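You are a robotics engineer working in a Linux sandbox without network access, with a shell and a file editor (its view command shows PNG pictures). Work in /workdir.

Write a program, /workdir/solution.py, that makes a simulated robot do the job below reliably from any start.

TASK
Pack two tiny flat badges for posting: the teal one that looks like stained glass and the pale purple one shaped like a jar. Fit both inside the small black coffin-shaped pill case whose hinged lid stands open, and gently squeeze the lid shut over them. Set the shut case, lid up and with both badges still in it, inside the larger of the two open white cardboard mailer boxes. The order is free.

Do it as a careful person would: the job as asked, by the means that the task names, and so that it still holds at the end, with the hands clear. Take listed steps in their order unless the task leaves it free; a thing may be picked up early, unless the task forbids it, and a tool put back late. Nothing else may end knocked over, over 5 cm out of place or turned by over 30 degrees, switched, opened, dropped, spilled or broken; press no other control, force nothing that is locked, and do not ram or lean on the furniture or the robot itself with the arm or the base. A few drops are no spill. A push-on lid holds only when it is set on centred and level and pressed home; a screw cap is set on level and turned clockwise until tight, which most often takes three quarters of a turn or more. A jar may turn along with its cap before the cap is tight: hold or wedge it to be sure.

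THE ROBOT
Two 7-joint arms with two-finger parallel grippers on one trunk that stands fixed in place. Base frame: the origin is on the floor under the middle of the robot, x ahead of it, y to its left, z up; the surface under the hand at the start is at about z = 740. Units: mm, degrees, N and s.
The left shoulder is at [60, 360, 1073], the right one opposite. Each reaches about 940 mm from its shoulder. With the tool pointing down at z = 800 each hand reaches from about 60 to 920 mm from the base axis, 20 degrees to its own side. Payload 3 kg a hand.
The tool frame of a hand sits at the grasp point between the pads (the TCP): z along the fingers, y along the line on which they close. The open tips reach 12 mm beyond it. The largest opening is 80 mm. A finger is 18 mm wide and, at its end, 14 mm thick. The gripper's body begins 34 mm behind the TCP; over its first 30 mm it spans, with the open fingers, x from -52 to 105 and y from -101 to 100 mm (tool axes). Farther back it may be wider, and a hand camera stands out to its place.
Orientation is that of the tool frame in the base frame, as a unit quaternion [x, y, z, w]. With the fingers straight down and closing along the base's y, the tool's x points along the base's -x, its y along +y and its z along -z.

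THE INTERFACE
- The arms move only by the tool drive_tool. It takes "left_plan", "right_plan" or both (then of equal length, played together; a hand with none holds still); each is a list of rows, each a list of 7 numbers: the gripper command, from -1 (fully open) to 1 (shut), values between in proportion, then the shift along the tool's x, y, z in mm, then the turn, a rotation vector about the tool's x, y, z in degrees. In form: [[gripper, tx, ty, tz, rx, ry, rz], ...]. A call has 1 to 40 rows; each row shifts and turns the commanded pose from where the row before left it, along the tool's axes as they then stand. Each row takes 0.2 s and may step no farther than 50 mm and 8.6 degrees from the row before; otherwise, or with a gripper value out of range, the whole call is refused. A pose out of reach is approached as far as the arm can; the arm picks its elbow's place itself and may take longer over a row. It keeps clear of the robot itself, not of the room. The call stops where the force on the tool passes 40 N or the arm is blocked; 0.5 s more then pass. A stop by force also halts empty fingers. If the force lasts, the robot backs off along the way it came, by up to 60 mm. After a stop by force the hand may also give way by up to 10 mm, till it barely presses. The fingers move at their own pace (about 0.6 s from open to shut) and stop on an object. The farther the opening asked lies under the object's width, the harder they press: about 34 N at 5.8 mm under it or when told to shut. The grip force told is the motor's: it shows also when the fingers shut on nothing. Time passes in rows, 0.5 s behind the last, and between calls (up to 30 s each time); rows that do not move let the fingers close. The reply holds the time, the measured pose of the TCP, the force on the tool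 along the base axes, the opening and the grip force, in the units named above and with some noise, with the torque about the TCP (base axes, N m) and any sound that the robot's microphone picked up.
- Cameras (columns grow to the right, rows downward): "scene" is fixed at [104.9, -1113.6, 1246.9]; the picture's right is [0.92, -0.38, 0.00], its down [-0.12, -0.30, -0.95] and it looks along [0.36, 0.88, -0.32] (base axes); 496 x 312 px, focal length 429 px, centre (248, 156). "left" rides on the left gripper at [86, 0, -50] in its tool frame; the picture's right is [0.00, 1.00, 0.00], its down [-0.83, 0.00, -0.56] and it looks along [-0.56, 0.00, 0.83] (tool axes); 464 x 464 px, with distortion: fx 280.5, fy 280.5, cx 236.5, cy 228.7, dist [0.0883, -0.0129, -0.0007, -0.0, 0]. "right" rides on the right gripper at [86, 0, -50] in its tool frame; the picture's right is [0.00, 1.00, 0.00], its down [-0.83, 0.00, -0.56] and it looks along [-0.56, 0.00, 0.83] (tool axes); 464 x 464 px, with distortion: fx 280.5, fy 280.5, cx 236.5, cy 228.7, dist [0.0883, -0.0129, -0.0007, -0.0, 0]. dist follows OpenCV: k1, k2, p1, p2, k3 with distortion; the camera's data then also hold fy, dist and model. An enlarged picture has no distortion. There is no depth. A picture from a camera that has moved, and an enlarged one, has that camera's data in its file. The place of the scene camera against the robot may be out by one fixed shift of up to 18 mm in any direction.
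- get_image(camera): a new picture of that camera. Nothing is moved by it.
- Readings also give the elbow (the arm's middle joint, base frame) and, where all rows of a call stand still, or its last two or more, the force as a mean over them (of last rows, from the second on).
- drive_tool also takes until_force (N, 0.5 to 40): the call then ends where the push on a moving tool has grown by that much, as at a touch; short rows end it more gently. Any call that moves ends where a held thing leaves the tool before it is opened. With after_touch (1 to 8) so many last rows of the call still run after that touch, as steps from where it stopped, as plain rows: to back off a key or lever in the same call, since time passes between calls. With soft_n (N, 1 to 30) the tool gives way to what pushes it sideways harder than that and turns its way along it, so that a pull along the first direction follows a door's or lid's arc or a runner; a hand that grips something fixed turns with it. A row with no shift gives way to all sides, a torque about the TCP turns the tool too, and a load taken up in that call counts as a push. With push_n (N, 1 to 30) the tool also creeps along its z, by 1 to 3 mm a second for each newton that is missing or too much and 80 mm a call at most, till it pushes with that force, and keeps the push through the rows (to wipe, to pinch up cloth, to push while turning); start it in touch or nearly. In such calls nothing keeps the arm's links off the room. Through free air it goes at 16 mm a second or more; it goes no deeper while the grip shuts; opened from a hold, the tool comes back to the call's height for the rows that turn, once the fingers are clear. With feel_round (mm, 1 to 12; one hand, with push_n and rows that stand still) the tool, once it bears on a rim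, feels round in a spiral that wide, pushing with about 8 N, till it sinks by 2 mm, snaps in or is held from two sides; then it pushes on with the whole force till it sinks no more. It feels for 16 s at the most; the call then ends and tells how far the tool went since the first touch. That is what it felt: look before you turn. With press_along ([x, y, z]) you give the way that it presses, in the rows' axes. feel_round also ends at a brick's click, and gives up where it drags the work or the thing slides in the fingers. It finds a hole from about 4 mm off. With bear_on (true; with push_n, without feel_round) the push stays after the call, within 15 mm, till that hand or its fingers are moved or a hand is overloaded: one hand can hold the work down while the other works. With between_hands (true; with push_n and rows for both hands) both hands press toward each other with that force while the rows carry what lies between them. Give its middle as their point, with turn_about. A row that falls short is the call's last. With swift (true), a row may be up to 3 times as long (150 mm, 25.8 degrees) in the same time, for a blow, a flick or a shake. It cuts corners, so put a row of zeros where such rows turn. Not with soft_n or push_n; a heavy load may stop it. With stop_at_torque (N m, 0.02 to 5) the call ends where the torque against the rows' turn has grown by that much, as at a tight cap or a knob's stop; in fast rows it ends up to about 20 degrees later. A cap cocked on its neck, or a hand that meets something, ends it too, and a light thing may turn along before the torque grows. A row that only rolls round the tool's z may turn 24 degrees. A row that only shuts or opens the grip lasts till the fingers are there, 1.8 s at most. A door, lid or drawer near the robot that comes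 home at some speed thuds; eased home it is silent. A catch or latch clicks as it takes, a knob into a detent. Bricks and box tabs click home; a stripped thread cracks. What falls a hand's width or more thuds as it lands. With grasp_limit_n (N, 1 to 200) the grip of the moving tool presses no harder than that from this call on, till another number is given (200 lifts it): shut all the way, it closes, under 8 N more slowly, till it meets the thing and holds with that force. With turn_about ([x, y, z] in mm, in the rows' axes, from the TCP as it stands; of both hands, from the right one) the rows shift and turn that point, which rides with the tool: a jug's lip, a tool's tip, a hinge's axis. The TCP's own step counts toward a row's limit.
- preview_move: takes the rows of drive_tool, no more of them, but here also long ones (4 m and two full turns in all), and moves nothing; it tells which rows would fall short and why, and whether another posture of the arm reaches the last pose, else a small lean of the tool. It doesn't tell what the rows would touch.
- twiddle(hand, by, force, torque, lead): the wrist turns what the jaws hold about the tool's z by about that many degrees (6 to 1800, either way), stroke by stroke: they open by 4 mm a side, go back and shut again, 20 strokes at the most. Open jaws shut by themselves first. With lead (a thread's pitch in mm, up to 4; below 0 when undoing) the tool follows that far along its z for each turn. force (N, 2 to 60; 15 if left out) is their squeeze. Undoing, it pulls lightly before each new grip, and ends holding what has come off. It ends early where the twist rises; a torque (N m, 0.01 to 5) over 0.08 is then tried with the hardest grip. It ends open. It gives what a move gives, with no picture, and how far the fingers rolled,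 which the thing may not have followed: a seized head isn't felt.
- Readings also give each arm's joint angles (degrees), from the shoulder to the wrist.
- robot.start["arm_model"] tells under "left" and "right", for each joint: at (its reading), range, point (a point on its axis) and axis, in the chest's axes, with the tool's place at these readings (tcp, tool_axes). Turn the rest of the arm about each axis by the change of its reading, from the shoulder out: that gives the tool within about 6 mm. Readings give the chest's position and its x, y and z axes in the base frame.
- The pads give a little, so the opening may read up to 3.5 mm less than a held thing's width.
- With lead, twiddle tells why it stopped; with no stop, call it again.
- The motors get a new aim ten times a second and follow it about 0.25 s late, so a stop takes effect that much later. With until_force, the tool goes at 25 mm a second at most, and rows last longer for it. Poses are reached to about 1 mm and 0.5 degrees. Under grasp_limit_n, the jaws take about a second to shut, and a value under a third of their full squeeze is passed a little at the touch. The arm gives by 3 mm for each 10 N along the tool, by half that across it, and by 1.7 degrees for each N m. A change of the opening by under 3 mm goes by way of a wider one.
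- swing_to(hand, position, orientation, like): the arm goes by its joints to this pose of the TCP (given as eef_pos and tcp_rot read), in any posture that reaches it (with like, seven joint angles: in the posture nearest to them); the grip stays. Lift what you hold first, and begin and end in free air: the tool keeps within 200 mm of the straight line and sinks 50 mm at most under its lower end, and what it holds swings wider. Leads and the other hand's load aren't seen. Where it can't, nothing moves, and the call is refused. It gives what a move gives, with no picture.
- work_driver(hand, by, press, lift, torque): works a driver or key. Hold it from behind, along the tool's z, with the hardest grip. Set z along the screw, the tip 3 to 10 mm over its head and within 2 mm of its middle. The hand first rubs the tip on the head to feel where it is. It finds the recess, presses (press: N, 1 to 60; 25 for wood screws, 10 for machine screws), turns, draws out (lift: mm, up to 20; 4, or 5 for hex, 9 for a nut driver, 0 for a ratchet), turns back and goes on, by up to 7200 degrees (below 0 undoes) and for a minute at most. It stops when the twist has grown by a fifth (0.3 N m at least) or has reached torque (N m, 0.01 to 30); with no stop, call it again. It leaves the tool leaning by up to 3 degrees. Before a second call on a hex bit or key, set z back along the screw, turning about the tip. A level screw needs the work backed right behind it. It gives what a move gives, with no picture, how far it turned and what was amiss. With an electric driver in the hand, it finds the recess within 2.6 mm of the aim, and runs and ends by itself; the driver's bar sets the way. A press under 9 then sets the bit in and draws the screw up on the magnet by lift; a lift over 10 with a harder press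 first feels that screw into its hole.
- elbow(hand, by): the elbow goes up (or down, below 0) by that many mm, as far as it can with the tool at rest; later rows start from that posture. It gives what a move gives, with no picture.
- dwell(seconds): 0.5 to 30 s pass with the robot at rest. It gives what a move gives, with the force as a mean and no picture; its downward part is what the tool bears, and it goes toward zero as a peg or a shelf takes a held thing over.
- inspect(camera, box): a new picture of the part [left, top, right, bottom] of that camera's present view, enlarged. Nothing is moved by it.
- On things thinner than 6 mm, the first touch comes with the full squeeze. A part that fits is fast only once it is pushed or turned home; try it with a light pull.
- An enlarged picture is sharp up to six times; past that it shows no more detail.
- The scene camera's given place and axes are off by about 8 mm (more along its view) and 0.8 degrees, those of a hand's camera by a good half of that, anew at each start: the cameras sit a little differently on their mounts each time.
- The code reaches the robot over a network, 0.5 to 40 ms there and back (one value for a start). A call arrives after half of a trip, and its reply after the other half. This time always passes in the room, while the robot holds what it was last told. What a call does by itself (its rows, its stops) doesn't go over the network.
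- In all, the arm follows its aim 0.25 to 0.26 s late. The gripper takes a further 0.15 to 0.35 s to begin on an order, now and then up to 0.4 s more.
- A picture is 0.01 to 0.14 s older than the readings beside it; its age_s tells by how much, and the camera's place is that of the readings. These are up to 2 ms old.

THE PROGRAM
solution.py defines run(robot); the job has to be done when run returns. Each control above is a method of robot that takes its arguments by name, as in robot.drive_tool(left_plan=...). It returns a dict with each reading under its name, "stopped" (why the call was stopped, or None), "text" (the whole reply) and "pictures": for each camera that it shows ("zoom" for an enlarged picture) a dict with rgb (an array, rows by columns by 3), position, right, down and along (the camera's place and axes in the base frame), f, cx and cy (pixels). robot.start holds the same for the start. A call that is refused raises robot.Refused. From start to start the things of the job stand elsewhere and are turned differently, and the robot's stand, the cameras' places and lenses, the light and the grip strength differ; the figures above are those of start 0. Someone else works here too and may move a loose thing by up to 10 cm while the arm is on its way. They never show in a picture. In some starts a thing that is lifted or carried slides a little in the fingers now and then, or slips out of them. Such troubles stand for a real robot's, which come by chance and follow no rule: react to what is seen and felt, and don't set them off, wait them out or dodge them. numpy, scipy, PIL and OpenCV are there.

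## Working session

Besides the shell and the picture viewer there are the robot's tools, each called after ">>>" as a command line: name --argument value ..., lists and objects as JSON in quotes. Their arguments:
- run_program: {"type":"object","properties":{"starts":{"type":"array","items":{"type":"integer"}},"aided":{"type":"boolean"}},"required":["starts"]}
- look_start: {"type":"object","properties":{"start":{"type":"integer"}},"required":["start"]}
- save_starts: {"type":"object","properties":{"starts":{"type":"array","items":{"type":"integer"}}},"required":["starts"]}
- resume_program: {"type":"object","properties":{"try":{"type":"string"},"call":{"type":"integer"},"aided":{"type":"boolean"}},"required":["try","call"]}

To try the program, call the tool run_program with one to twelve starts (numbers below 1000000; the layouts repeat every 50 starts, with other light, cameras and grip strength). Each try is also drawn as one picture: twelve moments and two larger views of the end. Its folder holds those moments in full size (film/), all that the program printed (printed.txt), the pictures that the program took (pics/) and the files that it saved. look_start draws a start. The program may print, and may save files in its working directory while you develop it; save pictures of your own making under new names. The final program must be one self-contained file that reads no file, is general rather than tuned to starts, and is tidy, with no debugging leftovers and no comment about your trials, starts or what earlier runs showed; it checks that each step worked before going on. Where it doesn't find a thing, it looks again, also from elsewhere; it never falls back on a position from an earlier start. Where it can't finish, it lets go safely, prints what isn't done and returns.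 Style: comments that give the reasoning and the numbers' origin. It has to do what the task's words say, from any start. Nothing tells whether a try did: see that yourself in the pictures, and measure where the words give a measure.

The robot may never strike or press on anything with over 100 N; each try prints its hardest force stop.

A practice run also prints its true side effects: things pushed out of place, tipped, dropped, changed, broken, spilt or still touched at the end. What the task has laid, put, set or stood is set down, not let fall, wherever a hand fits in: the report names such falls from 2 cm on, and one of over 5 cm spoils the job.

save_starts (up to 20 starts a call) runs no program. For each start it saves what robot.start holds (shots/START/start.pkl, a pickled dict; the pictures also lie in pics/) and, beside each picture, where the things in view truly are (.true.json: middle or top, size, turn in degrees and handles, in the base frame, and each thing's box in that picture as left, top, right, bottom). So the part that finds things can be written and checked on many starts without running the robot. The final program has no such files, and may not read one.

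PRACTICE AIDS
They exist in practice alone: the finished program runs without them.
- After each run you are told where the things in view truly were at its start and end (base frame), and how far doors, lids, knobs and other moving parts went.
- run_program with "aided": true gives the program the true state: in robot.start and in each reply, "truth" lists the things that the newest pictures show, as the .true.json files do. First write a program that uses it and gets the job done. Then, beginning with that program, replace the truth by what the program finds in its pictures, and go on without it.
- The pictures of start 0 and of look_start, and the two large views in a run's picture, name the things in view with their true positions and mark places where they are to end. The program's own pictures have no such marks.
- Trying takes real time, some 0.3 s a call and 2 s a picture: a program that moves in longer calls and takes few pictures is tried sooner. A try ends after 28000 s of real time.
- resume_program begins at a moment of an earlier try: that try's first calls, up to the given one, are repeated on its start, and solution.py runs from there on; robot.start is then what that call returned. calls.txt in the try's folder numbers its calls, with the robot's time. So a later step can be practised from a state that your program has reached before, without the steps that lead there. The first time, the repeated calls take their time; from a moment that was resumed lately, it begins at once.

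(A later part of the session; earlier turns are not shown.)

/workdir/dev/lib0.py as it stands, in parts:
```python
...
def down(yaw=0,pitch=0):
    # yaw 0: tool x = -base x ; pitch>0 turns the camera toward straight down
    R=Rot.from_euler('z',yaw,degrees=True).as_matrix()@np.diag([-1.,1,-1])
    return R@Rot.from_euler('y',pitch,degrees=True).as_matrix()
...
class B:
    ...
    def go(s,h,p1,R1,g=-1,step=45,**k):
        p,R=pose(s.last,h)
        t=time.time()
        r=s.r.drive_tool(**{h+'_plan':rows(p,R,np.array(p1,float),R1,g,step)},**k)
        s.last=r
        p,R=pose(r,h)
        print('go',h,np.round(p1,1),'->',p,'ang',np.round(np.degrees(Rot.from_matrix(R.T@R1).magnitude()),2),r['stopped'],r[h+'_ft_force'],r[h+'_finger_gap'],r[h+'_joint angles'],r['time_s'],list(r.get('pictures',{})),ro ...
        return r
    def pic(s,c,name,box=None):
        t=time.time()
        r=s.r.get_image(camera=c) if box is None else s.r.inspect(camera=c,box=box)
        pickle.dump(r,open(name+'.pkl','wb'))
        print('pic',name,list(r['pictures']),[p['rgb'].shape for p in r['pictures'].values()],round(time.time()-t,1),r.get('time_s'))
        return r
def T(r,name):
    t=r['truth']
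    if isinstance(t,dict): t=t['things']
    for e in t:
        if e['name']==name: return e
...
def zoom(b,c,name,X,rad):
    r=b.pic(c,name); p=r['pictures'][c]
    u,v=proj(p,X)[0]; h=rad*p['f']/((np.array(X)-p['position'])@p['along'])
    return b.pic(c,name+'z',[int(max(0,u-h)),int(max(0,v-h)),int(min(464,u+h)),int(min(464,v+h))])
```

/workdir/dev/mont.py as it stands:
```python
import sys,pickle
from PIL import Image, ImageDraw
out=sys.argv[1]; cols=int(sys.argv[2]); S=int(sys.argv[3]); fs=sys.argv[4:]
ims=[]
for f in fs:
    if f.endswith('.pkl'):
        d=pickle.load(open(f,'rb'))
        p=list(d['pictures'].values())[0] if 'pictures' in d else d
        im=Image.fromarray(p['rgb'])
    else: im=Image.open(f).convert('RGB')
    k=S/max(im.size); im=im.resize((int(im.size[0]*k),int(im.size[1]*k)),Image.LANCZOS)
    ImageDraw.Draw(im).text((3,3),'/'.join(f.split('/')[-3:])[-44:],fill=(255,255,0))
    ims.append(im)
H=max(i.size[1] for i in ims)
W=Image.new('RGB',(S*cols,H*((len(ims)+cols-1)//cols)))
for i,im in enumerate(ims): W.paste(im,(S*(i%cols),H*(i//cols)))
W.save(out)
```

>>> run_program --starts '[0]' --aided true

```text
start 0: the program ran to its end; ended at 70 s after 72 calls; force stops 0; side effects: none; picture: runs/006_start0/film.png
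truly, at the start (base frame, mm): stained glass badge middle [462.0, -345.0, 741.0], turned -150.0 degrees; hinged pill case middle [564.0, 122.0, 748.0], turned 1.0 degrees; pill case lid middle [533.0, 121.0, 772.0], turned to 115.0 degrees (shut 0.0, open 115.0); large white mailer box top [700.0, -161.0, 762.0], turned -132.0 degrees; right dust flap of the large white mailer box middle [637.0, -227.0, 844.0], turned to 125.0 degrees (shut 0.0, open 200.0); plush bat middle [677.0, 236.0, 793.0]; sealed tube of pins middle [586.0, 267.0, 756.0], turned -65.0 degrees; skeleton leg middle [542.0, 336.0, 753.0], turned to 9.3 degrees (shut -45.0, open 45.0); jointed skeleton toy middle [601.0, 375.0, 774.0], turned -90.0 degrees; skeleton arm middle [600.0, 325.0, 753.0], turned to 0.8 degrees (shut -45.0, open 45.0); skeleton leg middle [538.0, 361.0, 754.0], turned to -15.0 degrees (shut -45.0, open 45.0); string doll middle [608.0, 235.0, 752.0], turned -90.0 degrees; pen button middle [479.0, 247.0, 746.0], slid to -0.0 (shut 0.0, open 5.0); zombie charm middle [487.0, 314.0, 741.0], turned -90.0 degrees; skull charm middle [471.0, 285.0, 743.0], turned -90.0 degrees; rag doll charm middle [492.0, 353.0, 747.0], turned -90.0 degrees
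truly, at the end (base frame, mm): hinged pill case middle [617.0, 121.0, 748.0], turned -12.0 degrees; pill case lid middle [587.0, 127.0, 772.0], turned to 115.0 degrees (shut 0.0, open 115.0); string doll middle [608.0, 235.0, 752.0], turned -90.0 degrees; steel rod middle [549.0, -2.0, 744.0], turned -90.0 degrees; sealed tube of pins middle [586.0, 267.0, 756.0], turned -65.0 degrees; plush bat middle [677.0, 236.0, 793.0]; pen button middle [479.0, 247.0, 746.0], slid to -0.0 (shut 0.0, open 5.0); bookmark middle [435.0, 223.0, 745.0], turned -90.0 degrees; tuck of the large white mailer box middle [578.0, -50.0, 806.0], turned to 86.0 degrees (shut 0.0, open 90.0); melting skull figurine middle [743.0, 86.0, 800.0], turned -90.0 degrees; heart box lid middle [370.0, 81.0, 786.0], turned -90.0 degrees; skull charm middle [471.0, 285.0, 743.0], turned -90.0 degrees; heart box middle [370.0, 81.0, 761.0], turned -90.0 degrees; spider pen middle [406.0, 252.0, 747.0], turned -95.0 degrees; skeleton arm middle [600.0, 325.0, 753.0], turned to 0.8 degrees (shut -45.0, open 45.0); zombie charm middle [487.0, 314.0, 741.0], turned -90.0 degrees
truly, parts that move: pill case lid turns from 0 (shut) to 115 (open) degrees: 115 at the start, 112.2 to 115 on the way, 115 at the end; right dust flap of the large white mailer box turns from 0 (shut) to 200 (open) degrees: 125 at the start, 125 to 125 on the way, 125 at the end; skeleton leg turns from -45 (shut) to 45 (open) degrees: 9.3 at the start, 9.3 to 9.3 on the way, 9.3 at the end; skeleton arm turns from -45 (shut) to 45 (open) degrees: 0.8 at the start, 0.8 to 0.8 on the way, 0.8 at the end; skeleton leg turns from -45 (shut) to 45 (open) degrees: -15 at the start, -15 to -15 on the way, -15 at the end; pen button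 slides from 0 (shut) to 5 (open) mm: -0 at the start, -0 to -0 on the way, -0 at the end; power key of the postal scale slides from 0 (shut) to 2 (open) mm: -0 at the start, -0 to -0 on the way, -0 at the end; key ring turns from -80 (shut) to 80 (open) degrees: 0 at the start, -0.1 to 0 on the way, -0.1 at the end
f_pos: [448.8, 400.3, 1051.5] | left_tcp_rot: [0.0, 1.0, 0.0, 0.0] | left_ft_force: [0.6, -0.4, -0.2] | left_torque: [0.0, 0.02, 0.0] | left_finger_gap: 80.0 | left_grasp_force: 0.0 | left_joint angles: [-1.1, -26.4, -4.6, 148.4, -2.4, 57.9, -4.0] | left_elbow: [-8.1, 364.0, 1392.6] | right_eef_pos: [562.2, 135.4, 763.6] | right_tcp_rot: [-0.05, 0.999, 0.0, 0.0] | right_ft_force: [-0.7, 0.8, -0.1] | right_torque: [0.02, -0.08, -0.01] | right_finger_gap: 0.0 | right_grasp_force: 10.8 | right_joint angles: [37.5, 52.6, 8.6, 85.9, -10.2, 42.3, 44.6] | right_elbow: [290.6, -163.4, 1200.4] | right joints allow a turn about the tool's z of: [100.0, -280.0] | chest position: [0.2, -0.0, 1073.1] | chest axes: [[1.0, 0.0, 0.0], [0.0, 1.0, 0.0], [0.0, 0.0, 1.0]]
   dwell [562.2, 135.4, 763.6] [-0.05, 0.999, 0.0, 0.0] [-0.3, 0.1, 0.7] 0.0 10.6
pic h ['right'] [(464, 464, 3)] 1.3 None
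112.2
raw {'until_force': 5} time_s: 65.2 | left_eef_pos: [448.8, 400.3, 1051.6] | left_tcp_rot: [0.0, 1.0, 0.0, 0.0] | left_ft_force: [-0.5, 0.4, 0.6] | left_torque: [0.01, -0.01, 0.03] | left_finger_gap: 80.0 | left_grasp_force: 0.1 | left_joint angles: [-1.1, -26.4, -4.6, 148.4, -2.4, 57.9, -4.0] | left_elbow: [-8.1, 364.0, 1392.6] | right_eef_pos: [562.9, 135.9, 759.0] | right_tcp_rot: [-0.05, 0.999, 0.0, 0.0] | right_ft_force: [-0.5, -0.4, -0.2] | right_torque: [0.04, -0.02, 0.0] | right_finger_gap: 0.0 | right_grasp_force: 10.6 | right_joint angles: [37.5, 53.2, 8.5, 85.5, -10.3, 42.0, 44.6] | right_elbow: [292.4, -163.3, 1196.7] | right joints allow a turn about the tool's z of: [100.0, -280.0] | chest position: [0.2, -0.0, 1073.1] | chest axes: [[1.0, 0.0, 0.0], [0.0, 1.0, 0.0], [0.0, 0.0, 1.0]]
   dwell [562.9, 135.8, 758.9] [-0.05, 0.999, 0.0, 0.0] [-0.2, 0.5, -0.2] 0.0 9.8
pic h ['right'] [(464, 464, 3)] 1.1 None
115.0
go right [565.1 128.  830. ] -> [564.4 128.6 830. ] ang 0.46 None [0.4, -0.2, 0.1] 80.1 [36.3, 44.6, 9.3, 89.5, -9.1, 46.6, 44.1] 68.4 [] 2.1
   dwell [564.4, 128.6, 830.3] [-0.045, 0.999, 0.0, 0.001] [0.0, -0.3, -0.9] 80.1 0.1
pic i ['right'] [(464, 464, 3)] 0.9 None
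pic iz ['zoom'] [(464, 464, 3)] 0.7 None
{'name': 'hinged pill case', 'centre': [617.0, 121.0, 748.0], 'size': [43.0, 90.0, 16.0], 'yaw': -12.0, 'tilt': 0, 'foot_top_z': [740.0, 756.0]} {'name': 'pill case lid', 'centre': [587.0, 127.0, 772.0], 'handles': [[579.0, 129.0, 789.0]], 'moves': 'turns', 'axis': [-0.13, -0.99, 0.0], 'pivot': [599.0, 138.0, 756.0], 'now': 115.0, 'shut_open': [0.0, 115.0]}
```

```bash
cd /workdir/runs/006_start0; sed -E 's/left_eef_pos.*left_elbow[^|]*\|//; s/\| chest.*//' printed.txt | cut -c1-420;  python3 ../../dev/mont.py /workdir/pics/m.png 4 450 az.pkl bz.pkl cz.pkl d.pkl e.pkl fz.pkl g110.pkl g70.pkl
```

```text
go right [ 462. -345.  900.] -> [ 460.4 -343.8  898.7] ang 0.38 None [0.0, 0.8, 0.3] 40.2 [6.5, -6.1, -4.4, 155.9, -0.3, 30.1, -27.7] 1.8 [] 1.7
   dwell [460.9, -343.6, 898.9] [-0.258, 0.966, 0.002, 0.0] [-0.2, -0.2, -0.4] 40.2 0.0
go right [ 462. -345.  900.] -> [ 463.  -345.3  900.2] ang 0.34 None [-0.4, -0.2, 0.6] 40.2 [6.2, -6.0, -4.3, 155.3, -1.4, 30.9, -26.7] 3.5 [] 0.7
   dwell [463.0, -345.3, 900.3] [-0.258, 0.966, -0.002, -0.002] [-0.5, -1.1, 0.5] 40.2 0.1
go right [ 462. -345.  830.] -> [ 461.8 -346.1  831. ] ang 0.46 None [0.0, 0.3, 0.3] 40.2 [6.3, 6.4, -3.9, 155.7, 2.2, 17.9, -30.1] 5.5 [] 0.9
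   dwell [461.8, -346.2, 830.8] [-0.262, 0.965, 0.001, 0.001] [0.2, -0.1, 0.8] 40.2 0.1
go right [ 462. -345.  830.] -> [ 462.4 -344.5  830.3] ang 0.27 None [-0.1, -0.6, 0.2] 40.2 [6.4, 6.6, -3.9, 155.6, 2.1, 17.7, -29.4] 7.3 [] 0.8
   dwell [462.3, -344.5, 830.3] [-0.258, 0.966, 0.001, 0.002] [0.5, -0.7, -0.5] 40.2 0.0
pic a ['right'] [(464, 464, 3)] 1.1 None
pic az ['zoom'] [(464, 464, 3)] 0.6 None
{'name': 'stained glass badge', 'centre': [462.0, -345.0, 741.0], 'size': [24.0, 19.0, 3.0], 'yaw': -150.0, 'tilt': 0, 'foot_top_z': [740.0, 743.0]}
go right [ 462. -345.  760.] -> [ 463.1 -345.3  761.8] ang 0.34 None [-0.5, -0.2, 0.2] 40.2 [5.1, 20.5, -2.1, 152.6, 3.8, 7.1, -30.4] 9.3 [] 0.9
   dwell [463.0, -345.3, 761.7] [-0.258, 0.966, -0.002, -0.001] [-0.6, 0.3, -0.7] 40.2 0.1
go right [ 462. -345.  760.] -> [ 462.1 -344.9  758.6] ang 0.27 None [0.3, 0.5, -0.2] 40.2 [5.1, 21.1, -1.9, 152.6, 3.9, 6.5, -30.4] 11.1 [] 0.8
   dwell [462.2, -344.9, 758.7] [-0.258, 0.966, -0.002, -0.001] [0.3, 0.0, -0.3] 40.2 0.0
raw {'until_force': 2} time_s: 14.2 |  right_eef_pos: [461.6, -345.2, 752.3] | right_tcp_rot: [-0.258, 0.966, -0.002, -0.001] | right_ft_force: [-0.9, 0.1, -0.2] | right_torque: [0.0, 0.03, -0.01] | right_finger_gap: 40.2 | right_grasp_force: 0.0 | right_joint angles: [4.7, 22.3, -1.6, 152.3, 3.9, 5.5, -30.6] | right_elbow: [256.2, -345.3, 1332.8] | right joints allow a turn about the tool's z of: [200.0, -230.0] 
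   dwell [461.6, -345.2, 752.3] [-0.258, 0.966, -0.002, -0.001] [0.3, 0.0, -0.4] 40.2 0.1
   dwell [461.6, -345.2, 752.3] [-0.258, 0.966, -0.002, -0.001] [-0.4, 0.5, -0.4] 40.2 0.1
raw {'grasp_limit_n': 10} time_s: 18.6 |  right_eef_pos: [461.4, -345.6, 752.5] | right_tcp_rot: [-0.258, 0.966, 0.0, 0.001] | right_ft_force: [0.3, -0.3, 0.6] | right_mean force: [-0.18, 0.05, 0.09] | right_torque: [-0.04, -0.04, 0.03] | right_finger_gap: 18.6 | right_grasp_force: 7.8 | right_joint angles: [3.8, 22.2, -0.8, 152.5, 4.2, 5.2, -31.1] | right_elbow: [257.5, -350.9, 1333.2] | right joints allow a turn ab
   dwell [461.4, -345.6, 752.5] [-0.258, 0.966, 0.0, 0.001] [0.0, -0.7, -0.3] 18.6 7.4
pic b ['right'] [(464, 464, 3)] 0.8 None
pic bz ['zoom'] [(464, 464, 3)] 0.7 None
go right [ 461.4 -345.6  782.5] -> [ 460.4 -346.4  782.8] ang 0.15 None [0.1, -1.0, -0.5] 18.6 [4.6, 15.9, -1.9, 154.3, 3.4, 9.8, -30.6] 20.8 [] 1.6
   dwell [460.6, -346.4, 782.8] [-0.258, 0.966, 0.0, 0.001] [-0.5, 0.1, -0.1] 18.6 7.3
pic c ['right'] [(464, 464, 3)] 1.2 None
pic cz ['zoom'] [(464, 464, 3)] 0.6 None
{'name': 'stained glass badge', 'centre': [462.0, -346.0, 772.0], 'size': [24.0, 19.0, 3.0], 'yaw': -150.0, 'tilt': 0, 'foot_top_z': [770.0, 773.0]}
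go right [ 461.4 -345.6  902.5] -> [ 459.5 -342.7  902.8] ang 0.16 None [-1.1, 0.2, -1.0] 18.6 [6.0, -7.0, -3.6, 155.9, -1.2, 31.2, -26.6] 23.0 [] 1.7
   dwell [459.6, -342.8, 903.1] [-0.259, 0.966, -0.001, -0.002] [-0.2, 0.7, 0.1] 18.6 7.4
go left [ 450  400 1050] -> [ 448.3  400.9 1050.9] ang 0.28 None [1.2, -0.4, 0.0] 80.0 [-1.1, -26.6, -4.8, 148.7, -2.3, 57.7, -4.2] 25.4 [] 2.2
go right [564.6 128.  900. ] -> [566.9 126.1 901.8] ang 0.31 None [-0.1, 1.0, 0.1] 18.5 [36.6, 37.8, 8.8, 89.4, -6.9, 53.2, 53.4] 28.9 [] 4.9
pic d ['right'] [(464, 464, 3)] 1.6 None
{'name': 'hinged pill case', 'centre': [564.0, 122.0, 748.0], 'size': [43.0, 90.0, 16.0], 'yaw': 1.0, 'tilt': 0, 'foot_top_z': [740.0, 756.0]}
go right [564.6 128.  830. ] -> [565.  128.9 828.2] ang 0.37 None [0.0, 0.3, -0.5] 18.5 [37.3, 44.8, 8.1, 89.1, -7.4, 46.6, 54.4] 30.6 [] 2.5
   dwell [564.9, 128.9, 828.2] [0.054, 0.999, 0.002, -0.002] [0.7, 0.4, 0.7] 18.5 7.5
go right [564.6 128.  830. ] -> [564.4 128.2 830.1] ang 0.37 None [-0.7, 0.6, -0.5] 18.5 [37.5, 44.3, 7.9, 89.7, -7.8, 46.3, 54.2] 32.4 [] 1.0
   dwell [564.4, 128.2, 830.0] [0.05, 0.999, 0.001, 0.002] [0.1, 0.7, 0.7] 18.5 7.8
pic e ['right'] [(464, 464, 3)] 0.9 None
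pic ez ['zoom'] [(464, 464, 3)] 0.7 None
{'name': 'hinged pill case', 'centre': [564.0, 122.0, 748.0], 'size': [43.0, 90.0, 16.0], 'yaw': 1.0, 'tilt': 0, 'foot_top_z': [740.0, 756.0]} {'name': 'stained glass badge', 'centre': [568.0, 128.0, 819.0], 'size': [24.0, 19.0, 3.0], 'yaw': 178.0, 'tilt': 1, 'foot_top_z': [817.0, 820.0]}
go right [564.1 128.  775. ] -> [563.3 128.5 774.8] ang 0.12 None [-0.4, -0.2, -0.2] 18.5 [38.1, 50.4, 7.1, 87.8, -8.3, 42.4, 54.8] 34.4 [] 1.2
   dwell [563.4, 128.3, 775.0] [0.052, 0.999, -0.001, 0.0] [0.3, 0.1, -0.5] 18.5 7.5
go right [564.1 128.  775. ] -> [564.4 127.6 775.1] ang 0.12 None [-0.3, 0.1, -0.5] 18.5 [38.0, 50.4, 7.1, 87.8, -8.3, 42.4, 54.8] 36.2 [] 0.8
   dwell [564.3, 127.7, 775.1] [0.052, 0.999, -0.001, 0.0] [-0.6, -0.7, 0.9] 18.5 7.7
raw {'until_force': 2} time_s: 40.1 |  right_eef_pos: [564.1, 127.6, 755.9] | right_tcp_rot: [0.052, 0.999, -0.001, 0.0] | right_ft_force: [-0.9, -0.1, 0.6] | right_torque: [0.02, 0.0, 0.01] | right_finger_gap: 18.5 | right_grasp_force: 7.9 | right_joint angles: [38.3, 52.7, 6.8, 86.8, -8.4, 41.0, 54.8] | right_elbow: [292.9, -167.3, 1197.3] | right joints allow a turn about the tool's z of: [90.0, -290.0] 
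   dwell [564.1, 127.8, 756.1] [0.052, 0.999, -0.001, 0.0] [-0.8, 0.6, -0.7] 18.5 7.9
raw {} time_s: 42.3 |  right_eef_pos: [564.1, 127.8, 756.1] | right_tcp_rot: [0.052, 0.999, -0.001, 0.0] | right_ft_force: [-0.2, 1.0, -0.2] | right_mean force: [0.03, 0.06, 0.0] | right_torque: [0.02, 0.02, 0.0] | right_finger_gap: 22.4 | right_grasp_force: 0.0 | right_joint angles: [38.3, 52.7, 6.8, 86.8, -8.4, 41.0, 54.8] | right_elbow: [292.9, -167.3, 1197.3] | right joints allow a turn about the tool's z of: [90
   dwell [564.1, 127.8, 756.1] [0.052, 0.999, -0.001, 0.0] [-0.3, -0.1, -0.6] 22.4 0.2
go right [564.1 128.  830. ] -> [563.9 127.2 830.1] ang 0.17 None [-0.2, -0.1, -0.2] 22.4 [37.7, 44.3, 7.6, 89.7, -7.4, 46.5, 54.3] 45.5 [] 2.1
   dwell [563.8, 127.2, 829.7] [0.052, 0.999, -0.001, 0.0] [-0.9, 0.2, 0.2] 22.4 0.1
pic f ['right'] [(464, 464, 3)] 1.1 None
pic fz ['zoom'] [(464, 464, 3)] 0.7 None
{'name': 'hinged pill case', 'centre': [565.0, 122.0, 748.0], 'size': [43.0, 90.0, 16.0], 'yaw': 1.0, 'tilt': 0, 'foot_top_z': [740.0, 756.0]} {'name': 'stained glass badge', 'centre': [567.0, 128.0, 744.0], 'size': [24.0, 19.0, 3.0], 'yaw': 178.0, 'tilt': 0, 'foot_top_z': [743.0, 746.0]}
go right [502.6 130.  825.8] -> [503.6 129.1 825.3] ang 0.57 None [-0.1, 0.4, -0.2] 0.0 [38.3, 38.6, 10.3, 101.5, -9.6, 40.5, 48.5] 48.0 [] 1.4
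go right [502.6 130.  794.8] -> [501.9 130.6 795.1] ang 0.35 None [-0.1, -1.1, 0.1] 0.0 [39.0, 42.2, 9.7, 100.2, -10.4, 38.7, 48.6] 49.3 [] 1.3
go right [522.2 132.  791.4] -> [522.6 131.6 791.9] ang 0.29 None [-0.1, -0.4, 0.2] 0.0 [38.2, 44.7, 9.5, 96.0, -10.2, 40.4, 47.1] 51.4 [] 2.6
pic g110 ['right'] [(464, 464, 3)] 1.7 None
110 114.2 {'name': 'hinged pill case', 'centre': [575.0, 120.0, 748.0], 'size': [43.0, 90.0, 16.0], 'yaw': -5.0, 'tilt': 0, 'foot_top_z': [740.0, 756.0]}
go right [531.4 132.9 794.8] -> [530.6 133.5 795. ] ang 0.49 None [1.5, -0.5, -0.3] 0.0 [38.3, 45.1, 9.1, 94.8, -10.3, 40.6, 47.3] 52.8 [] 1.9
pic g90 ['right'] [(464, 464, 3)] 1.0 None
90 113.1 {'name': 'hinged pill case', 'centre': [581.0, 120.0, 748.0], 'size': [43.0, 90.0, 16.0], 'yaw': -9.0, 'tilt': 0, 'foot_top_z': [740.0, 756.0]}
go right [541.2 133.8 794.8] -> [541.8 132.9 795.4] ang 0.13 None [-0.1, 0.2, -0.3] 0.0 [37.6, 46.4, 9.3, 92.2, -10.0, 42.3, 45.8] 54.1 [] 1.9
pic g70 ['right'] [(464, 464, 3)] 0.9 None
70 112.8 {'name': 'hinged pill case', 'centre': [592.0, 121.0, 748.0], 'size': [43.0, 90.0, 16.0], 'yaw': -10.0, 'tilt': 0, 'foot_top_z': [740.0, 756.0]}
go right [550.5 134.7 791.5] -> [550.4 135.6 790.4] ang 0.17 None [0.4, 0.0, 1.0] 0.0 [37.5, 48.2, 9.1, 89.6, -10.0, 43.0, 45.3] 55.5 [] 1.8
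pic g50 ['right'] [(464, 464, 3)] 0.9 None
50 112.7 {'name': 'hinged pill case', 'centre': [601.0, 121.0, 748.0], 'size': [43.0, 90.0, 16.0], 'yaw': -12.0, 'tilt': 0, 'foot_top_z': [740.0, 756.0]}
go right [558.  135.5 785.1] -> [557.4 135.5 785.6] ang 0.13 None [-0.4, -0.5, 0.3] 0.0 [37.3, 49.4, 9.0, 88.1, -10.0, 43.3, 44.9] 56.9 [] 1.8
pic g30 ['right'] [(464, 464, 3)] 1.3 None
30 112.5 {'name': 'hinged pill case', 'centre': [607.0, 121.0, 748.0], 'size': [43.0, 90.0, 16.0], 'yaw': -12.0, 'tilt': 0, 'foot_top_z': [740.0, 756.0]}
go right [562.  135.9 778.9] -> [562.4 135.8 779.1] ang 0.13 None [0.1, 0.1, 0.7] 0.0 [37.3, 50.8, 8.8, 86.6, -10.1, 43.4, 44.6] 58.0 [] 1.6
pic g15 ['right'] [(464, 464, 3)] 0.9 None
15 112.2 {'name': 'hinged pill case', 'centre': [613.0, 121.0, 748.0], 'size': [43.0, 90.0, 16.0], 'yaw': -12.0, 'tilt': 0, 'foot_top_z': [740.0, 756.0]}
raw {'until_force': 3} time_s: 61.6 |  right_eef_pos: [562.2, 135.4, 763.6] | right_tcp_rot: [-0.05, 0.999, 0.0, 0.0] | right_ft_force: [-0.7, 0.8, -0.1] | right_torque: [0.02, -0.08, -0.01] | right_finger_gap: 0.0 | right_grasp_force: 10.8 | right_joint angles: [37.5, 52.6, 8.6, 85.9, -10.2, 42.3, 44.6] | right_elbow: [290.6, -163.4, 1200.4] | right joints allow a turn about the tool's z of: [100.0, -280.0] 
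   dwell [562.2, 135.4, 763.6] [-0.05, 0.999, 0.0, 0.0] [-0.3, 0.1, 0.7] 0.0 10.6
pic h ['right'] [(464, 464, 3)] 1.3 None
112.2
raw {'until_force': 5} time_s: 65.2 |  right_eef_pos: [562.9, 135.9, 759.0] | right_tcp_rot: [-0.05, 0.999, 0.0, 0.0] | right_ft_force: [-0.5, -0.4, -0.2] | right_torque: [0.04, -0.02, 0.0] | right_finger_gap: 0.0 | right_grasp_force: 10.6 | right_joint angles: [37.5, 53.2, 8.5, 85.5, -10.3, 42.0, 44.6] | right_elbow: [292.4, -163.3, 1196.7] | right joints allow a turn about the tool's z of: [100.0, -280.0] 
   dwell [562.9, 135.8, 758.9] [-0.05, 0.999, 0.0, 0.0] [-0.2, 0.5, -0.2] 0.0 9.8
pic h ['right'] [(464, 464, 3)] 1.1 None
115.0
go right [565.1 128.  830. ] -> [564.4 128.6 830. ] ang 0.46 None [0.4, -0.2, 0.1] 80.1 [36.3, 44.6, 9.3, 89.5, -9.1, 46.6, 44.1] 68.4 [] 2.1
   dwell [564.4, 128.6, 830.3] [-0.045, 0.999, 0.0, 0.001] [0.0, -0.3, -0.9] 80.1 0.1
pic i ['right'] [(464, 464, 3)] 0.9 None
pic iz ['zoom'] [(464, 464, 3)] 0.7 None
{'name': 'hinged pill case', 'centre': [617.0, 121.0, 748.0], 'size': [43.0, 90.0, 16.0], 'yaw': -12.0, 'tilt': 0, 'foot_top_z': [740.0, 756.0]} {'name': 'pill case lid', 'centre': [587.0, 127.0, 772.0], 'handles': [[579.0, 129.0, 789.0]], 'moves': 'turns', 'axis': [-0.13, -0.99, 0.0], 'pivot': [599.0, 138.0, 756.0], 'now': 115.0, 'shut_open': [0.0, 115.0]}
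```

View /workdir/pics/m.png

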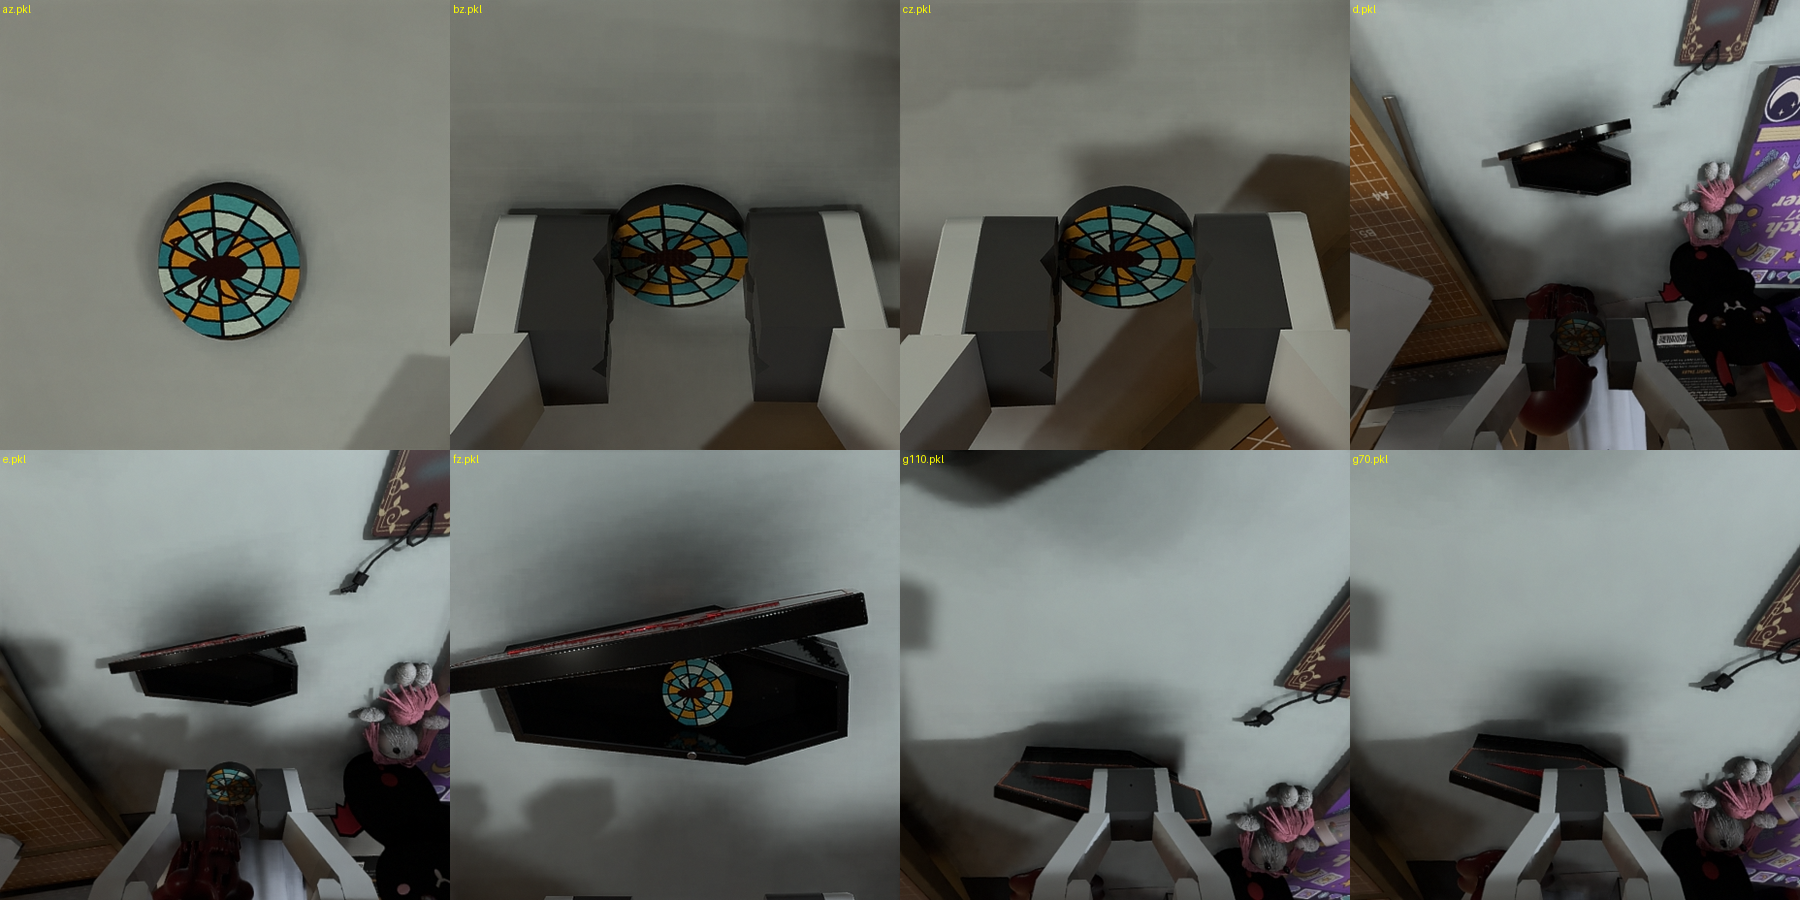

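```bash
cd /workdir; cat dev/lib0.py > solution.py; cat >> solution.py <<'E'
def run(robot):
    b=B(robot); h='left'
    def st(tag=''):
        r=b.last; c=T(r,'hinged pill case'); l=T(r,'pill case lid')
        print('   ',tag,'lid',l and l['now'],'case',c and (c['centre'],c['yaw'],c['tilt']),'gap',r[h+'_finger_gap'],r[h+'_grasp_force'],r[h+'_ft_force'],[s for s in r['text'].split('\n') if not s.startswith(('left','right','chest','time'))])
    def G(w): return 1-w/40
    def raw(rows,**k):
        b.last=r=robot.drive_tool(**{h+'_plan':rows},**k); st()
    t=T(robot.start,'hinged pill case'); c=np.array(t['centre'])
    b.go(h,[c[0],c[1],900],down(t['yaw']+90+4.6)); r=b.pic(h,'a'); t=T(r,'hinged pill case')
    def spot(t,x,y,z):
        a=np.radians(t['yaw']-7); return np.array([t['centre'][0]+x*np.cos(a)-y*np.sin(a),t['centre'][1]+x*np.sin(a)+y*np.cos(a),z])
    yaw=t['yaw']-7+5
    a=np.radians(yaw); n=np.array([np.cos(a),np.sin(a),0]); Z=np.array([0,0,1.])
    F=spot(t,19.9,15,740)   # front wall, on the table
    def tool(phi,w,out,z):
        # inner edge of the front finger's tip at 'out' before the wall, z above the table
        ph=np.radians(phi); u=-n*np.cos(ph)+Z*np.sin(ph); up=n*np.sin(ph)+Z*np.cos(ph)
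        R=np.array([np.cross(u,-up),u,-up]).T
        return F+n*out+Z*z+u*w/2+up*12.3,R
    p,R=tool(25,80,2,8)
    b.go(h,p+Z*70,R); b.go(h,p+Z*25,R,step=15); b.go(h,p,R,step=5); st(); b.pic(h,'b'); b.pic('scene','s')
    for w in (72,65,58,52):
        p,R=tool(25,w,0,8); b.go(h,p,R,G(w),step=2,grasp_limit_n=12); st(w)
    b.pic(h,'c')
    p,R=tool(25,75,1,8); b.go(h,p,R,G(75),step=3); st('reopen'); b.last=robot.dwell(seconds=2); st()
    for w in (65,58,52,48,45):
        p,R=tool(25,w,0,8); b.go(h,p,R,G(w),step=2); st(w)
    b.pic(h,'d')
    p,R=tool(25,75,1,8); b.go(h,p,R,G(75),step=3); st('reopen'); b.last=robot.dwell(seconds=2); st()
    for w in (65,58,52,48,44,40,36,32):
        p,R=tool(25,w,0,8); b.go(h,p,R,G(w),step=2); st(w)
    b.pic(h,'e')
    p,R=tool(25,75,1,8); b.go(h,p,R,G(75),step=3); st('reopen'); b.last=robot.dwell(seconds=2); st()
    b.go(h,p+Z*70,R); zoom(b,h,'f',c,60); st()
E
```

```text
(no output)
```

>>> run_program --starts '[1]' --aided true

```text
start 1: the program ran to its end; ended at 43 s after 36 calls; force stops 0; side effects: none; picture: runs/007_start1/film.png
truly, at the start (base frame, mm): stained glass badge middle [395.0, -326.0, 741.0], turned -151.0 degrees; hinged pill case middle [541.0, 58.0, 748.0], turned 5.0 degrees; skull jar badge middle [357.0, -74.0, 741.0], turned 102.0 degrees; pill case lid middle [510.0, 55.0, 772.0], turned to 115.0 degrees (shut 0.0, open 115.0); large white mailer box top [700.0, -211.0, 762.0], turned -132.0 degrees; right dust flap of the large white mailer box middle [637.0, -277.0, 844.0], turned to 125.0 degrees (shut 0.0, open 200.0); plush bat middle [677.0, 186.0, 793.0]; lid of the large white mailer box middle [622.0, -140.0, 817.0], turned to 192.4 degrees (shut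 0.0, open 205.0); left dust flap of the large white mailer box middle [754.0, -149.0, 848.0], turned to 96.0 degrees (shut 0.0, open 200.0); tuck of the brown mailer box middle [795.0, -384.0, 884.0], turned to 78.0 degrees (shut 0.0, open 90.0); sealed tube of pins middle [586.0, 217.0, 756.0], turned -65.0 degrees; large white mailer box middle [700.0, -211.0, 794.0], turned -132.0 degrees; tuck of the large white mailer box middle [578.0, -100.0, 806.0], turned to 86.0 degrees (shut 0.0, open 90.0); string doll middle [608.0, 185.0, 752.0], turned -90.0 degrees; skeleton arm middle [600.0, 275.0, 753.0], turned to 0.8 degrees (shut -45.0, open 45.0); jointed skeleton toy middle [601.0, 325.0, 774.0], turned -90.0 degrees
truly, at the end (base frame, mm): stained glass badge middle [395.0, -326.0, 741.0], turned -151.0 degrees; hinged pill case middle [540.0, 57.0, 748.0], turned 5.0 degrees; pill case lid middle [539.0, 59.0, 759.0], turned to -0.0 degrees (shut 0.0, open 115.0); large white mailer box top [700.0, -211.0, 762.0], turned -132.0 degrees; steel rod middle [549.0, -52.0, 744.0], turned -90.0 degrees; string doll middle [608.0, 185.0, 752.0], turned -90.0 degrees; pen button middle [479.0, 197.0, 746.0], slid to -0.0 (shut 0.0, open 5.0); bookmark middle [435.0, 173.0, 745.0], turned -90.0 degrees; heart box lid middle [370.0, 31.0, 786.0], turned -90.0 degrees; sealed tube of pins middle [586.0, 217.0, 756.0], turned -65.0 degrees; tuck of the large white mailer box middle [578.0, -100.0, 806.0], turned to 86.0 degrees (shut 0.0, open 90.0); key ring middle [398.0, 140.0, 742.0], turned to -0.1 degrees (shut -80.0, open 80.0); heart box middle [370.0, 31.0, 761.0], turned -90.0 degrees; plush bat middle [677.0, 186.0, 793.0]; skull charm middle [471.0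, 235.0, 743.0], turned -90.0 degrees; spider pen middle [406.0, 202.0, 747.0], turned -95.0 degrees
truly, parts that move: pill case lid turns from 0 (shut) to 115 (open) degrees: 115 at the start, 0 to 115 on the way, -0 at the end; right dust flap of the large white mailer box turns from 0 (shut) to 200 (open) degrees: 125 at the start, 125 to 125 on the way, 125 at the end; lid of the large white mailer box turns from 0 (shut) to 205 (open) degrees: 192.4 at the start, 192.4 to 192.4 on the way, 192.4 at the end; left dust flap of the large white mailer box turns from 0 (shut) to 200 (open) degrees: 96 at the start, 96 to 96 on the way, 96 at the end; tuck of the brown mailer box turns from 0 (shut) to 90 (open) degrees: 78 at the start, 78 to 78 on the way, 78 at the end; tuck of the large white mailer box turns from 0 (shut) to 90 (open) degrees: 86 at the start, 86 to 86 on the way, 86 at the end; skeleton arm turns from -45 (shut) to 45 (open) degrees: 0.8 at the start, 0.8 to 0.8 on the way, 0.8 at the end; pen button slides from 0 (shut) to 5 (open) mm: -0 at the start, -0 to -0 on the way, -0 at the end

go left [537.2  71.  772.9] -> [536.5  70.6 773.1] ang 0.24 None [0.0, 1.5, 0.4] 67.2 [50.9, 43.3, -25.2, 104.2, 33.6, 63.3, 98.7] 27.6 [] 1.3
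    65 lid 6.0 case ([539.0, 56.0, 748.0], 5.0, 0) gap 67.2 0.0 [0.0, 1.5, 0.4] []
go left [540.4  71.2 771.4] -> [540.8  71.  771.3] ang 0.31 None [-0.5, 0.1, 0.2] 58.2 [50.5, 44.0, -25.1, 103.3, 33.8, 63.5, 98.9] 29.2 [] 1.2
    58 lid 6.0 case ([539.0, 56.0, 748.0], 5.0, 0) gap 58.2 0.1 [-0.5, 0.1, 0.2] []
go left [543.1  71.3 770.1] -> [543.1  71.1 770.2] ang 0.17 None [-0.7, -0.2, 0.2] 57.0 [50.2, 44.4, -25.0, 102.7, 33.6, 63.8, 98.6] 30.8 [] 2.1
    52 lid 6.0 case ([539.0, 56.0, 748.0], 5.0, 0) gap 57.0 0.0 [-0.7, -0.2, 0.2] []
go left [544.9  71.4 769.3] -> [544.3  71.6 769.3] ang 0.16 None [0.7, -0.1, 0.3] 49.2 [50.1, 44.6, -25.0, 102.5, 33.6, 63.8, 98.6] 31.9 [] 0.9
    48 lid 6.0 case ([539.0, 56.0, 748.0], 5.0, 0) gap 49.2 0.0 [0.7, -0.1, 0.3] []
go left [546.7  71.5 768.4] -> [547.1  71.4 769.3] ang 0.32 None [-0.5, 0.6, -0.1] 43.4 [49.5, 44.9, -24.8, 101.9, 33.9, 64.1, 98.4] 33.3 [] 1.0
    44 lid 6.0 case ([539.0, 56.0, 748.0], 5.0, 0) gap 43.4 0.1 [-0.5, 0.6, -0.1] []
go left [548.5  71.6 767.6] -> [548.1  71.9 767.3] ang 0.32 None [0.2, 0.2, -0.4] 39.7 [49.4, 45.2, -24.7, 101.6, 34.0, 64.0, 98.3] 34.7 [] 1.1
    40 lid 6.0 case ([539.0, 56.0, 748.0], 5.0, 0) gap 39.7 0.1 [0.2, 0.2, -0.4] []
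go left [550.3  71.7 766.8] -> [550.8  71.4 766.7] ang 0.3 None [1.1, 0.4, 0.1] 35.6 [49.5, 45.7, -24.9, 100.9, 33.5, 64.2, 98.9] 36.1 [] 1.7
    36 lid 0.0 case ([539.0, 56.0, 748.0], 5.0, 0) gap 35.6 0.1 [1.1, 0.4, 0.1] ['heard: click']
go left [552.1  71.8 765.9] -> [552.   71.9 766.1] ang 0.43 None [0.7, -0.1, 2.8] 32.0 [49.0, 46.0, -24.7, 100.3, 33.7, 64.9, 98.6] 37.4 [] 1.2
    32 lid -0.0 case ([541.0, 57.0, 748.0], 5.0, 0) gap 32.0 0.0 [0.7, -0.1, 2.8] []
pic e ['left'] [(464, 464, 3)] 0.9 None
go left [533.7  70.8 775. ] -> [533.3  71.5 774.3] ang 0.43 None [0.4, 0.9, 0.8] 75.2 [50.8, 42.6, -24.9, 105.2, 33.5, 62.7, 98.4] 39.3 [] 1.6
    reopen lid -0.0 case ([540.0, 57.0, 748.0], 5.0, 0) gap 75.2 0.2 [0.4, 0.9, 0.8] []
     lid -0.0 case ([540.0, 57.0, 748.0], 5.0, 0) gap 75.2 0.0 [0.8, -0.2, 0.2] []
go left [533.7  70.8 845. ] -> [535.8  70.7 844.3] ang 0.35 None [1.0, 0.5, 0.2] 79.9 [52.3, 34.7, -27.3, 106.6, 29.5, 68.1, 101.9] 42.7 [] 1.4
pic f ['left'] [(464, 464, 3)] 0.9 None
pic fz ['zoom'] [(464, 464, 3)] 1.0 None
     lid -0.0 case ([540.0, 57.0, 748.0], 5.0, 0) gap 79.9 0.1 [1.0, 0.5, 0.2] []
```

```bash
cd /workdir/runs/007_start1; cut -c1-200 printed.txt;  python3 ../../dev/mont.py /workdir/pics/m.png 4 450 a.pkl b.pkl s.pkl c.pkl d.pkl e.pkl fz.pkl
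```

```text
go left [541.  58. 900.] -> [541.7  58.3 900.8] ang 0.13 None [0.0, -0.7, -0.4] 79.9 [68.8, 21.5, -37.3, 122.7, 19.6, 41.5, 118.4] 3.3 [] 3.1
pic a ['left'] [(464, 464, 3)] 1.9 None
go left [532.4  70.8 846.1] -> [530.6  71.6 845. ] ang 0.29 None [0.1, -0.1, 0.6] 79.9 [53.2, 34.2, -28.0, 107.4, 29.7, 68.3, 101.5] 4.7 [] 1.1
go left [532.4  70.8 801.1] -> [533.2  69.5 801. ] ang 0.19 None [-0.3, 0.0, 0.9] 79.9 [51.7, 39.6, -25.9, 105.8, 31.9, 64.9, 100.3] 5.8 [] 1.0
go left [532.4  70.8 776.1] -> [533.   71.2 776.2] ang 0.19 None [-0.9, -0.3, 0.1] 79.9 [50.8, 42.3, -24.7, 105.3, 33.2, 62.8, 99.3] 7.3 [] 1.8
     lid 115.0 case ([543.0, 58.0, 748.0], 4.0, 0) gap 79.9 0.0 [-0.9, -0.3, 0.1] []
pic b ['left'] [(464, 464, 3)] 1.2 None
pic s ['scene'] [(312, 496, 3)] 0.5 None
go left [534.   70.9 774.4] -> [533.3  70.8 773.9] ang 0.19 None [-0.3, 0.5, 0.8] 71.9 [50.6, 42.6, -24.6, 105.0, 33.1, 62.8, 99.1] 8.7 [] 1.5
    72 lid 98.1 case ([541.0, 57.0, 748.0], 7.0, 0) gap 71.9 0.0 [-0.3, 0.5, 0.8] []
go left [537.2  71.  772.9] -> [536.3  71.6 773.1] ang 0.19 None [0.3, -0.6, 0.6] 64.8 [50.3, 43.1, -24.5, 104.4, 33.1, 63.0, 99.0] 9.8 [] 1.2
    65 lid 89.1 case ([540.0, 57.0, 748.0], 7.0, 0) gap 64.8 0.0 [0.3, -0.6, 0.6] []
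go left [540.4  71.2 771.4] -> [541.   71.4 771.9] ang 0.12 None [-0.2, 0.2, -0.9] 57.8 [49.9, 43.8, -24.5, 103.3, 33.0, 63.5, 99.1] 11.0 [] 1.3
    58 lid 77.4 case ([541.0, 57.0, 748.0], 6.0, 0) gap 57.8 0.1 [-0.2, 0.2, -0.9] []
go left [543.1  71.3 770.1] -> [543.5  70.8 769.7] ang 0.36 None [0.5, 0.7, -0.3] 57.0 [49.5, 44.1, -24.2, 102.9, 33.4, 63.1, 98.6] 12.4 [] 1.2
    52 lid 70.9 case ([541.0, 57.0, 748.0], 5.0, 0) gap 57.0 0.0 [0.5, 0.7, -0.3] []
pic c ['left'] [(464, 464, 3)] 1.1 None
go left [533.7  70.8 775. ] -> [533.7  70.9 775.3] ang 0.26 None [0.3, -0.6, -0.5] 74.7 [50.4, 42.5, -24.5, 104.8, 32.9, 63.2, 99.3] 13.7 [] 1.6
    reopen lid 69.0 case ([541.0, 57.0, 748.0], 5.0, 0) gap 74.7 0.0 [0.3, -0.6, -0.5] []
     lid 69.0 case ([541.0, 57.0, 748.0], 5.0, 0) gap 74.7 0.1 [-0.9, 0.2, 0.9] []
go left [537.2  71.  772.9] -> [536.8  70.9 773. ] ang 0.45 None [-0.4, 0.7, 0.4] 66.4 [50.0, 43.0, -24.2, 104.4, 33.4, 62.9, 99.1] 18.1 [] 1.3
    65 lid 69.0 case ([540.0, 57.0, 748.0], 6.0, 0) gap 66.4 0.1 [-0.4, 0.7, 0.4] []
go left [540.4  71.2 771.4] -> [540.6  72.1 771.8] ang 0.44 None [-0.2, 0.3, 0.0] 58.5 [49.6, 43.9, -24.3, 103.1, 32.8, 63.8, 99.1] 19.1 [] 1.3
    58 lid 68.9 case ([539.0, 56.0, 748.0], 7.0, 0) gap 58.5 0.1 [-0.2, 0.3, 0.0] []
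go left [543.1  71.3 770.1] -> [543.4  70.1 769.6] ang 0.4 None [0.9, 0.2, 1.1] 54.4 [49.3, 44.2, -24.0, 102.7, 33.4, 63.4, 99.1] 20.0 [] 1.2
    52 lid 67.7 case ([540.0, 56.0, 748.0], 6.0, 0) gap 54.4 0.1 [0.9, 0.2, 1.1] []
go left [544.9  71.4 769.3] -> [545.3  72.1 769.8] ang 0.47 None [0.4, 0.7, -0.6] 48.2 [49.4, 44.2, -24.2, 102.7, 32.9, 63.1, 98.9] 20.9 [] 1.0
    48 lid 55.6 case ([541.0, 57.0, 748.0], 5.0, 0) gap 48.2 0.1 [0.4, 0.7, -0.6] []
go left [546.2  71.5 768.7] -> [545.6  71.7 768.2] ang 0.41 None [0.6, -0.2, 0.5] 45.1 [49.0, 44.7, -24.0, 102.0, 33.1, 63.8, 99.2] 22.1 [] 1.1
    45 lid 6.0 case ([540.0, 57.0, 748.0], 5.0, 0) gap 45.1 0.0 [0.6, -0.2, 0.5] []
pic d ['left'] [(464, 464, 3)] 0.9 None
go left [533.7  70.8 775. ] -> [534.4  71.3 774. ] ang 0.21 None [-0.6, 0.9, 0.6] 75.0 [51.2, 42.8, -25.3, 104.9, 33.7, 63.0, 98.6] 23.7 [] 1.2
    reopen lid 6.0 case ([539.0, 56.0, 748.0], 5.0, 0) gap 75.0 0.0 [-0.6, 0.9, 0.6] []
     lid 6.0 case ([539.0, 56.0, 748.0], 5.0, 0) gap 75.0 0.0 [0.3, -0.7, 0.3] []
go left [537.2  71.  772.9] -> [536.5  70.6 773.1] ang 0.24 None [0.0, 1.5, 0.4] 67.2 [50.9, 43.3, -25.2, 104.2, 33.6, 63.3, 98.7] 27.6 [] 1.3
    65 lid 6.0 case ([539.0, 56.0, 748.0], 5.0, 0) gap 67.2 0.0 [0.0, 1.5, 0.4] []
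go left [540.4  71.2 771.4] -> [540.8  71.  771.3] ang 0.31 None [-0.5, 0.1, 0.2] 58.2 [50.5, 44.0, -25.1, 103.3, 33.8, 63.5, 98.9] 29.2 [] 1.2
    58 lid 6.0 case ([539.0, 56.0, 748.0], 5.0, 0) gap 58.2 0.1 [-0.5, 0.1, 0.2] []
go left [543.1  71.3 770.1] -> [543.1  71.1 770.2] ang 0.17 None [-0.7, -0.2, 0.2] 57.0 [50.2, 44.4, -25.0, 102.7, 33.6, 63.8, 98.6] 30.8 [] 2.1
    52 lid 6.0 case ([539.0, 56.0, 748.0], 5.0, 0) gap 57.0 0.0 [-0.7, -0.2, 0.2] []
go left [544.9  71.4 769.3] -> [544.3  71.6 769.3] ang 0.16 None [0.7, -0.1, 0.3] 49.2 [50.1, 44.6, -25.0, 102.5, 33.6, 63.8, 98.6] 31.9 [] 0.9
    48 lid 6.0 case ([539.0, 56.0, 748.0], 5.0, 0) gap 49.2 0.0 [0.7, -0.1, 0.3] []
go left [546.7  71.5 768.4] -> [547.1  71.4 769.3] ang 0.32 None [-0.5, 0.6, -0.1] 43.4 [49.5, 44.9, -24.8, 101.9, 33.9, 64.1, 98.4] 33.3 [] 1.0
    44 lid 6.0 case ([539.0, 56.0, 748.0], 5.0, 0) gap 43.4 0.1 [-0.5, 0.6, -0.1] []
go left [548.5  71.6 767.6] -> [548.1  71.9 767.3] ang 0.32 None [0.2, 0.2, -0.4] 39.7 [49.4, 45.2, -24.7, 101.6, 34.0, 64.0, 98.3] 34.7 [] 1.1
    40 lid 6.0 case ([539.0, 56.0, 748.0], 5.0, 0) gap 39.7 0.1 [0.2, 0.2, -0.4] []
go left [550.3  71.7 766.8] -> [550.8  71.4 766.7] ang 0.3 None [1.1, 0.4, 0.1] 35.6 [49.5, 45.7, -24.9, 100.9, 33.5, 64.2, 98.9] 36.1 [] 1.7
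    36 lid 0.0 case ([539.0, 56.0, 748.0], 5.0, 0) gap 35.6 0.1 [1.1, 0.4, 0.1] ['heard: click']
go left [552.1  71.8 765.9] -> [552.   71.9 766.1] ang 0.43 None [0.7, -0.1, 2.8] 32.0 [49.0, 46.0, -24.7, 100.3, 33.7, 64.9, 98.6] 37.4 [] 1.2
    32 lid -0.0 case ([541.0, 57.0, 748.0], 5.0, 0) gap 32.0 0.0 [0.7, -0.1, 2.8] []
pic e ['left'] [(464, 464, 3)] 0.9 None
go left [533.7  70.8 775. ] -> [533.3  71.5 774.3] ang 0.43 None [0.4, 0.9, 0.8] 75.2 [50.8, 42.6, -24.9, 105.2, 33.5, 62.7, 98.4] 39.3 [] 1.6
    reopen lid -0.0 case ([540.0, 57.0, 748.0], 5.0, 0) gap 75.2 0.2 [0.4, 0.9, 0.8] []
     lid -0.0 case ([540.0, 57.0, 748.0], 5.0, 0) gap 75.2 0.0 [0.8, -0.2, 0.2] []
go left [533.7  70.8 845. ] -> [535.8  70.7 844.3] ang 0.35 None [1.0, 0.5, 0.2] 79.9 [52.3, 34.7, -27.3, 106.6, 29.5, 68.1, 101.9] 42.7 [] 1.4
pic f ['left'] [(464, 464, 3)] 0.9 None
pic fz ['zoom'] [(464, 464, 3)] 1.0 None
     lid -0.0 case ([540.0, 57.0, 748.0], 5.0, 0) gap 79.9 0.1 [1.0, 0.5, 0.2] []
```

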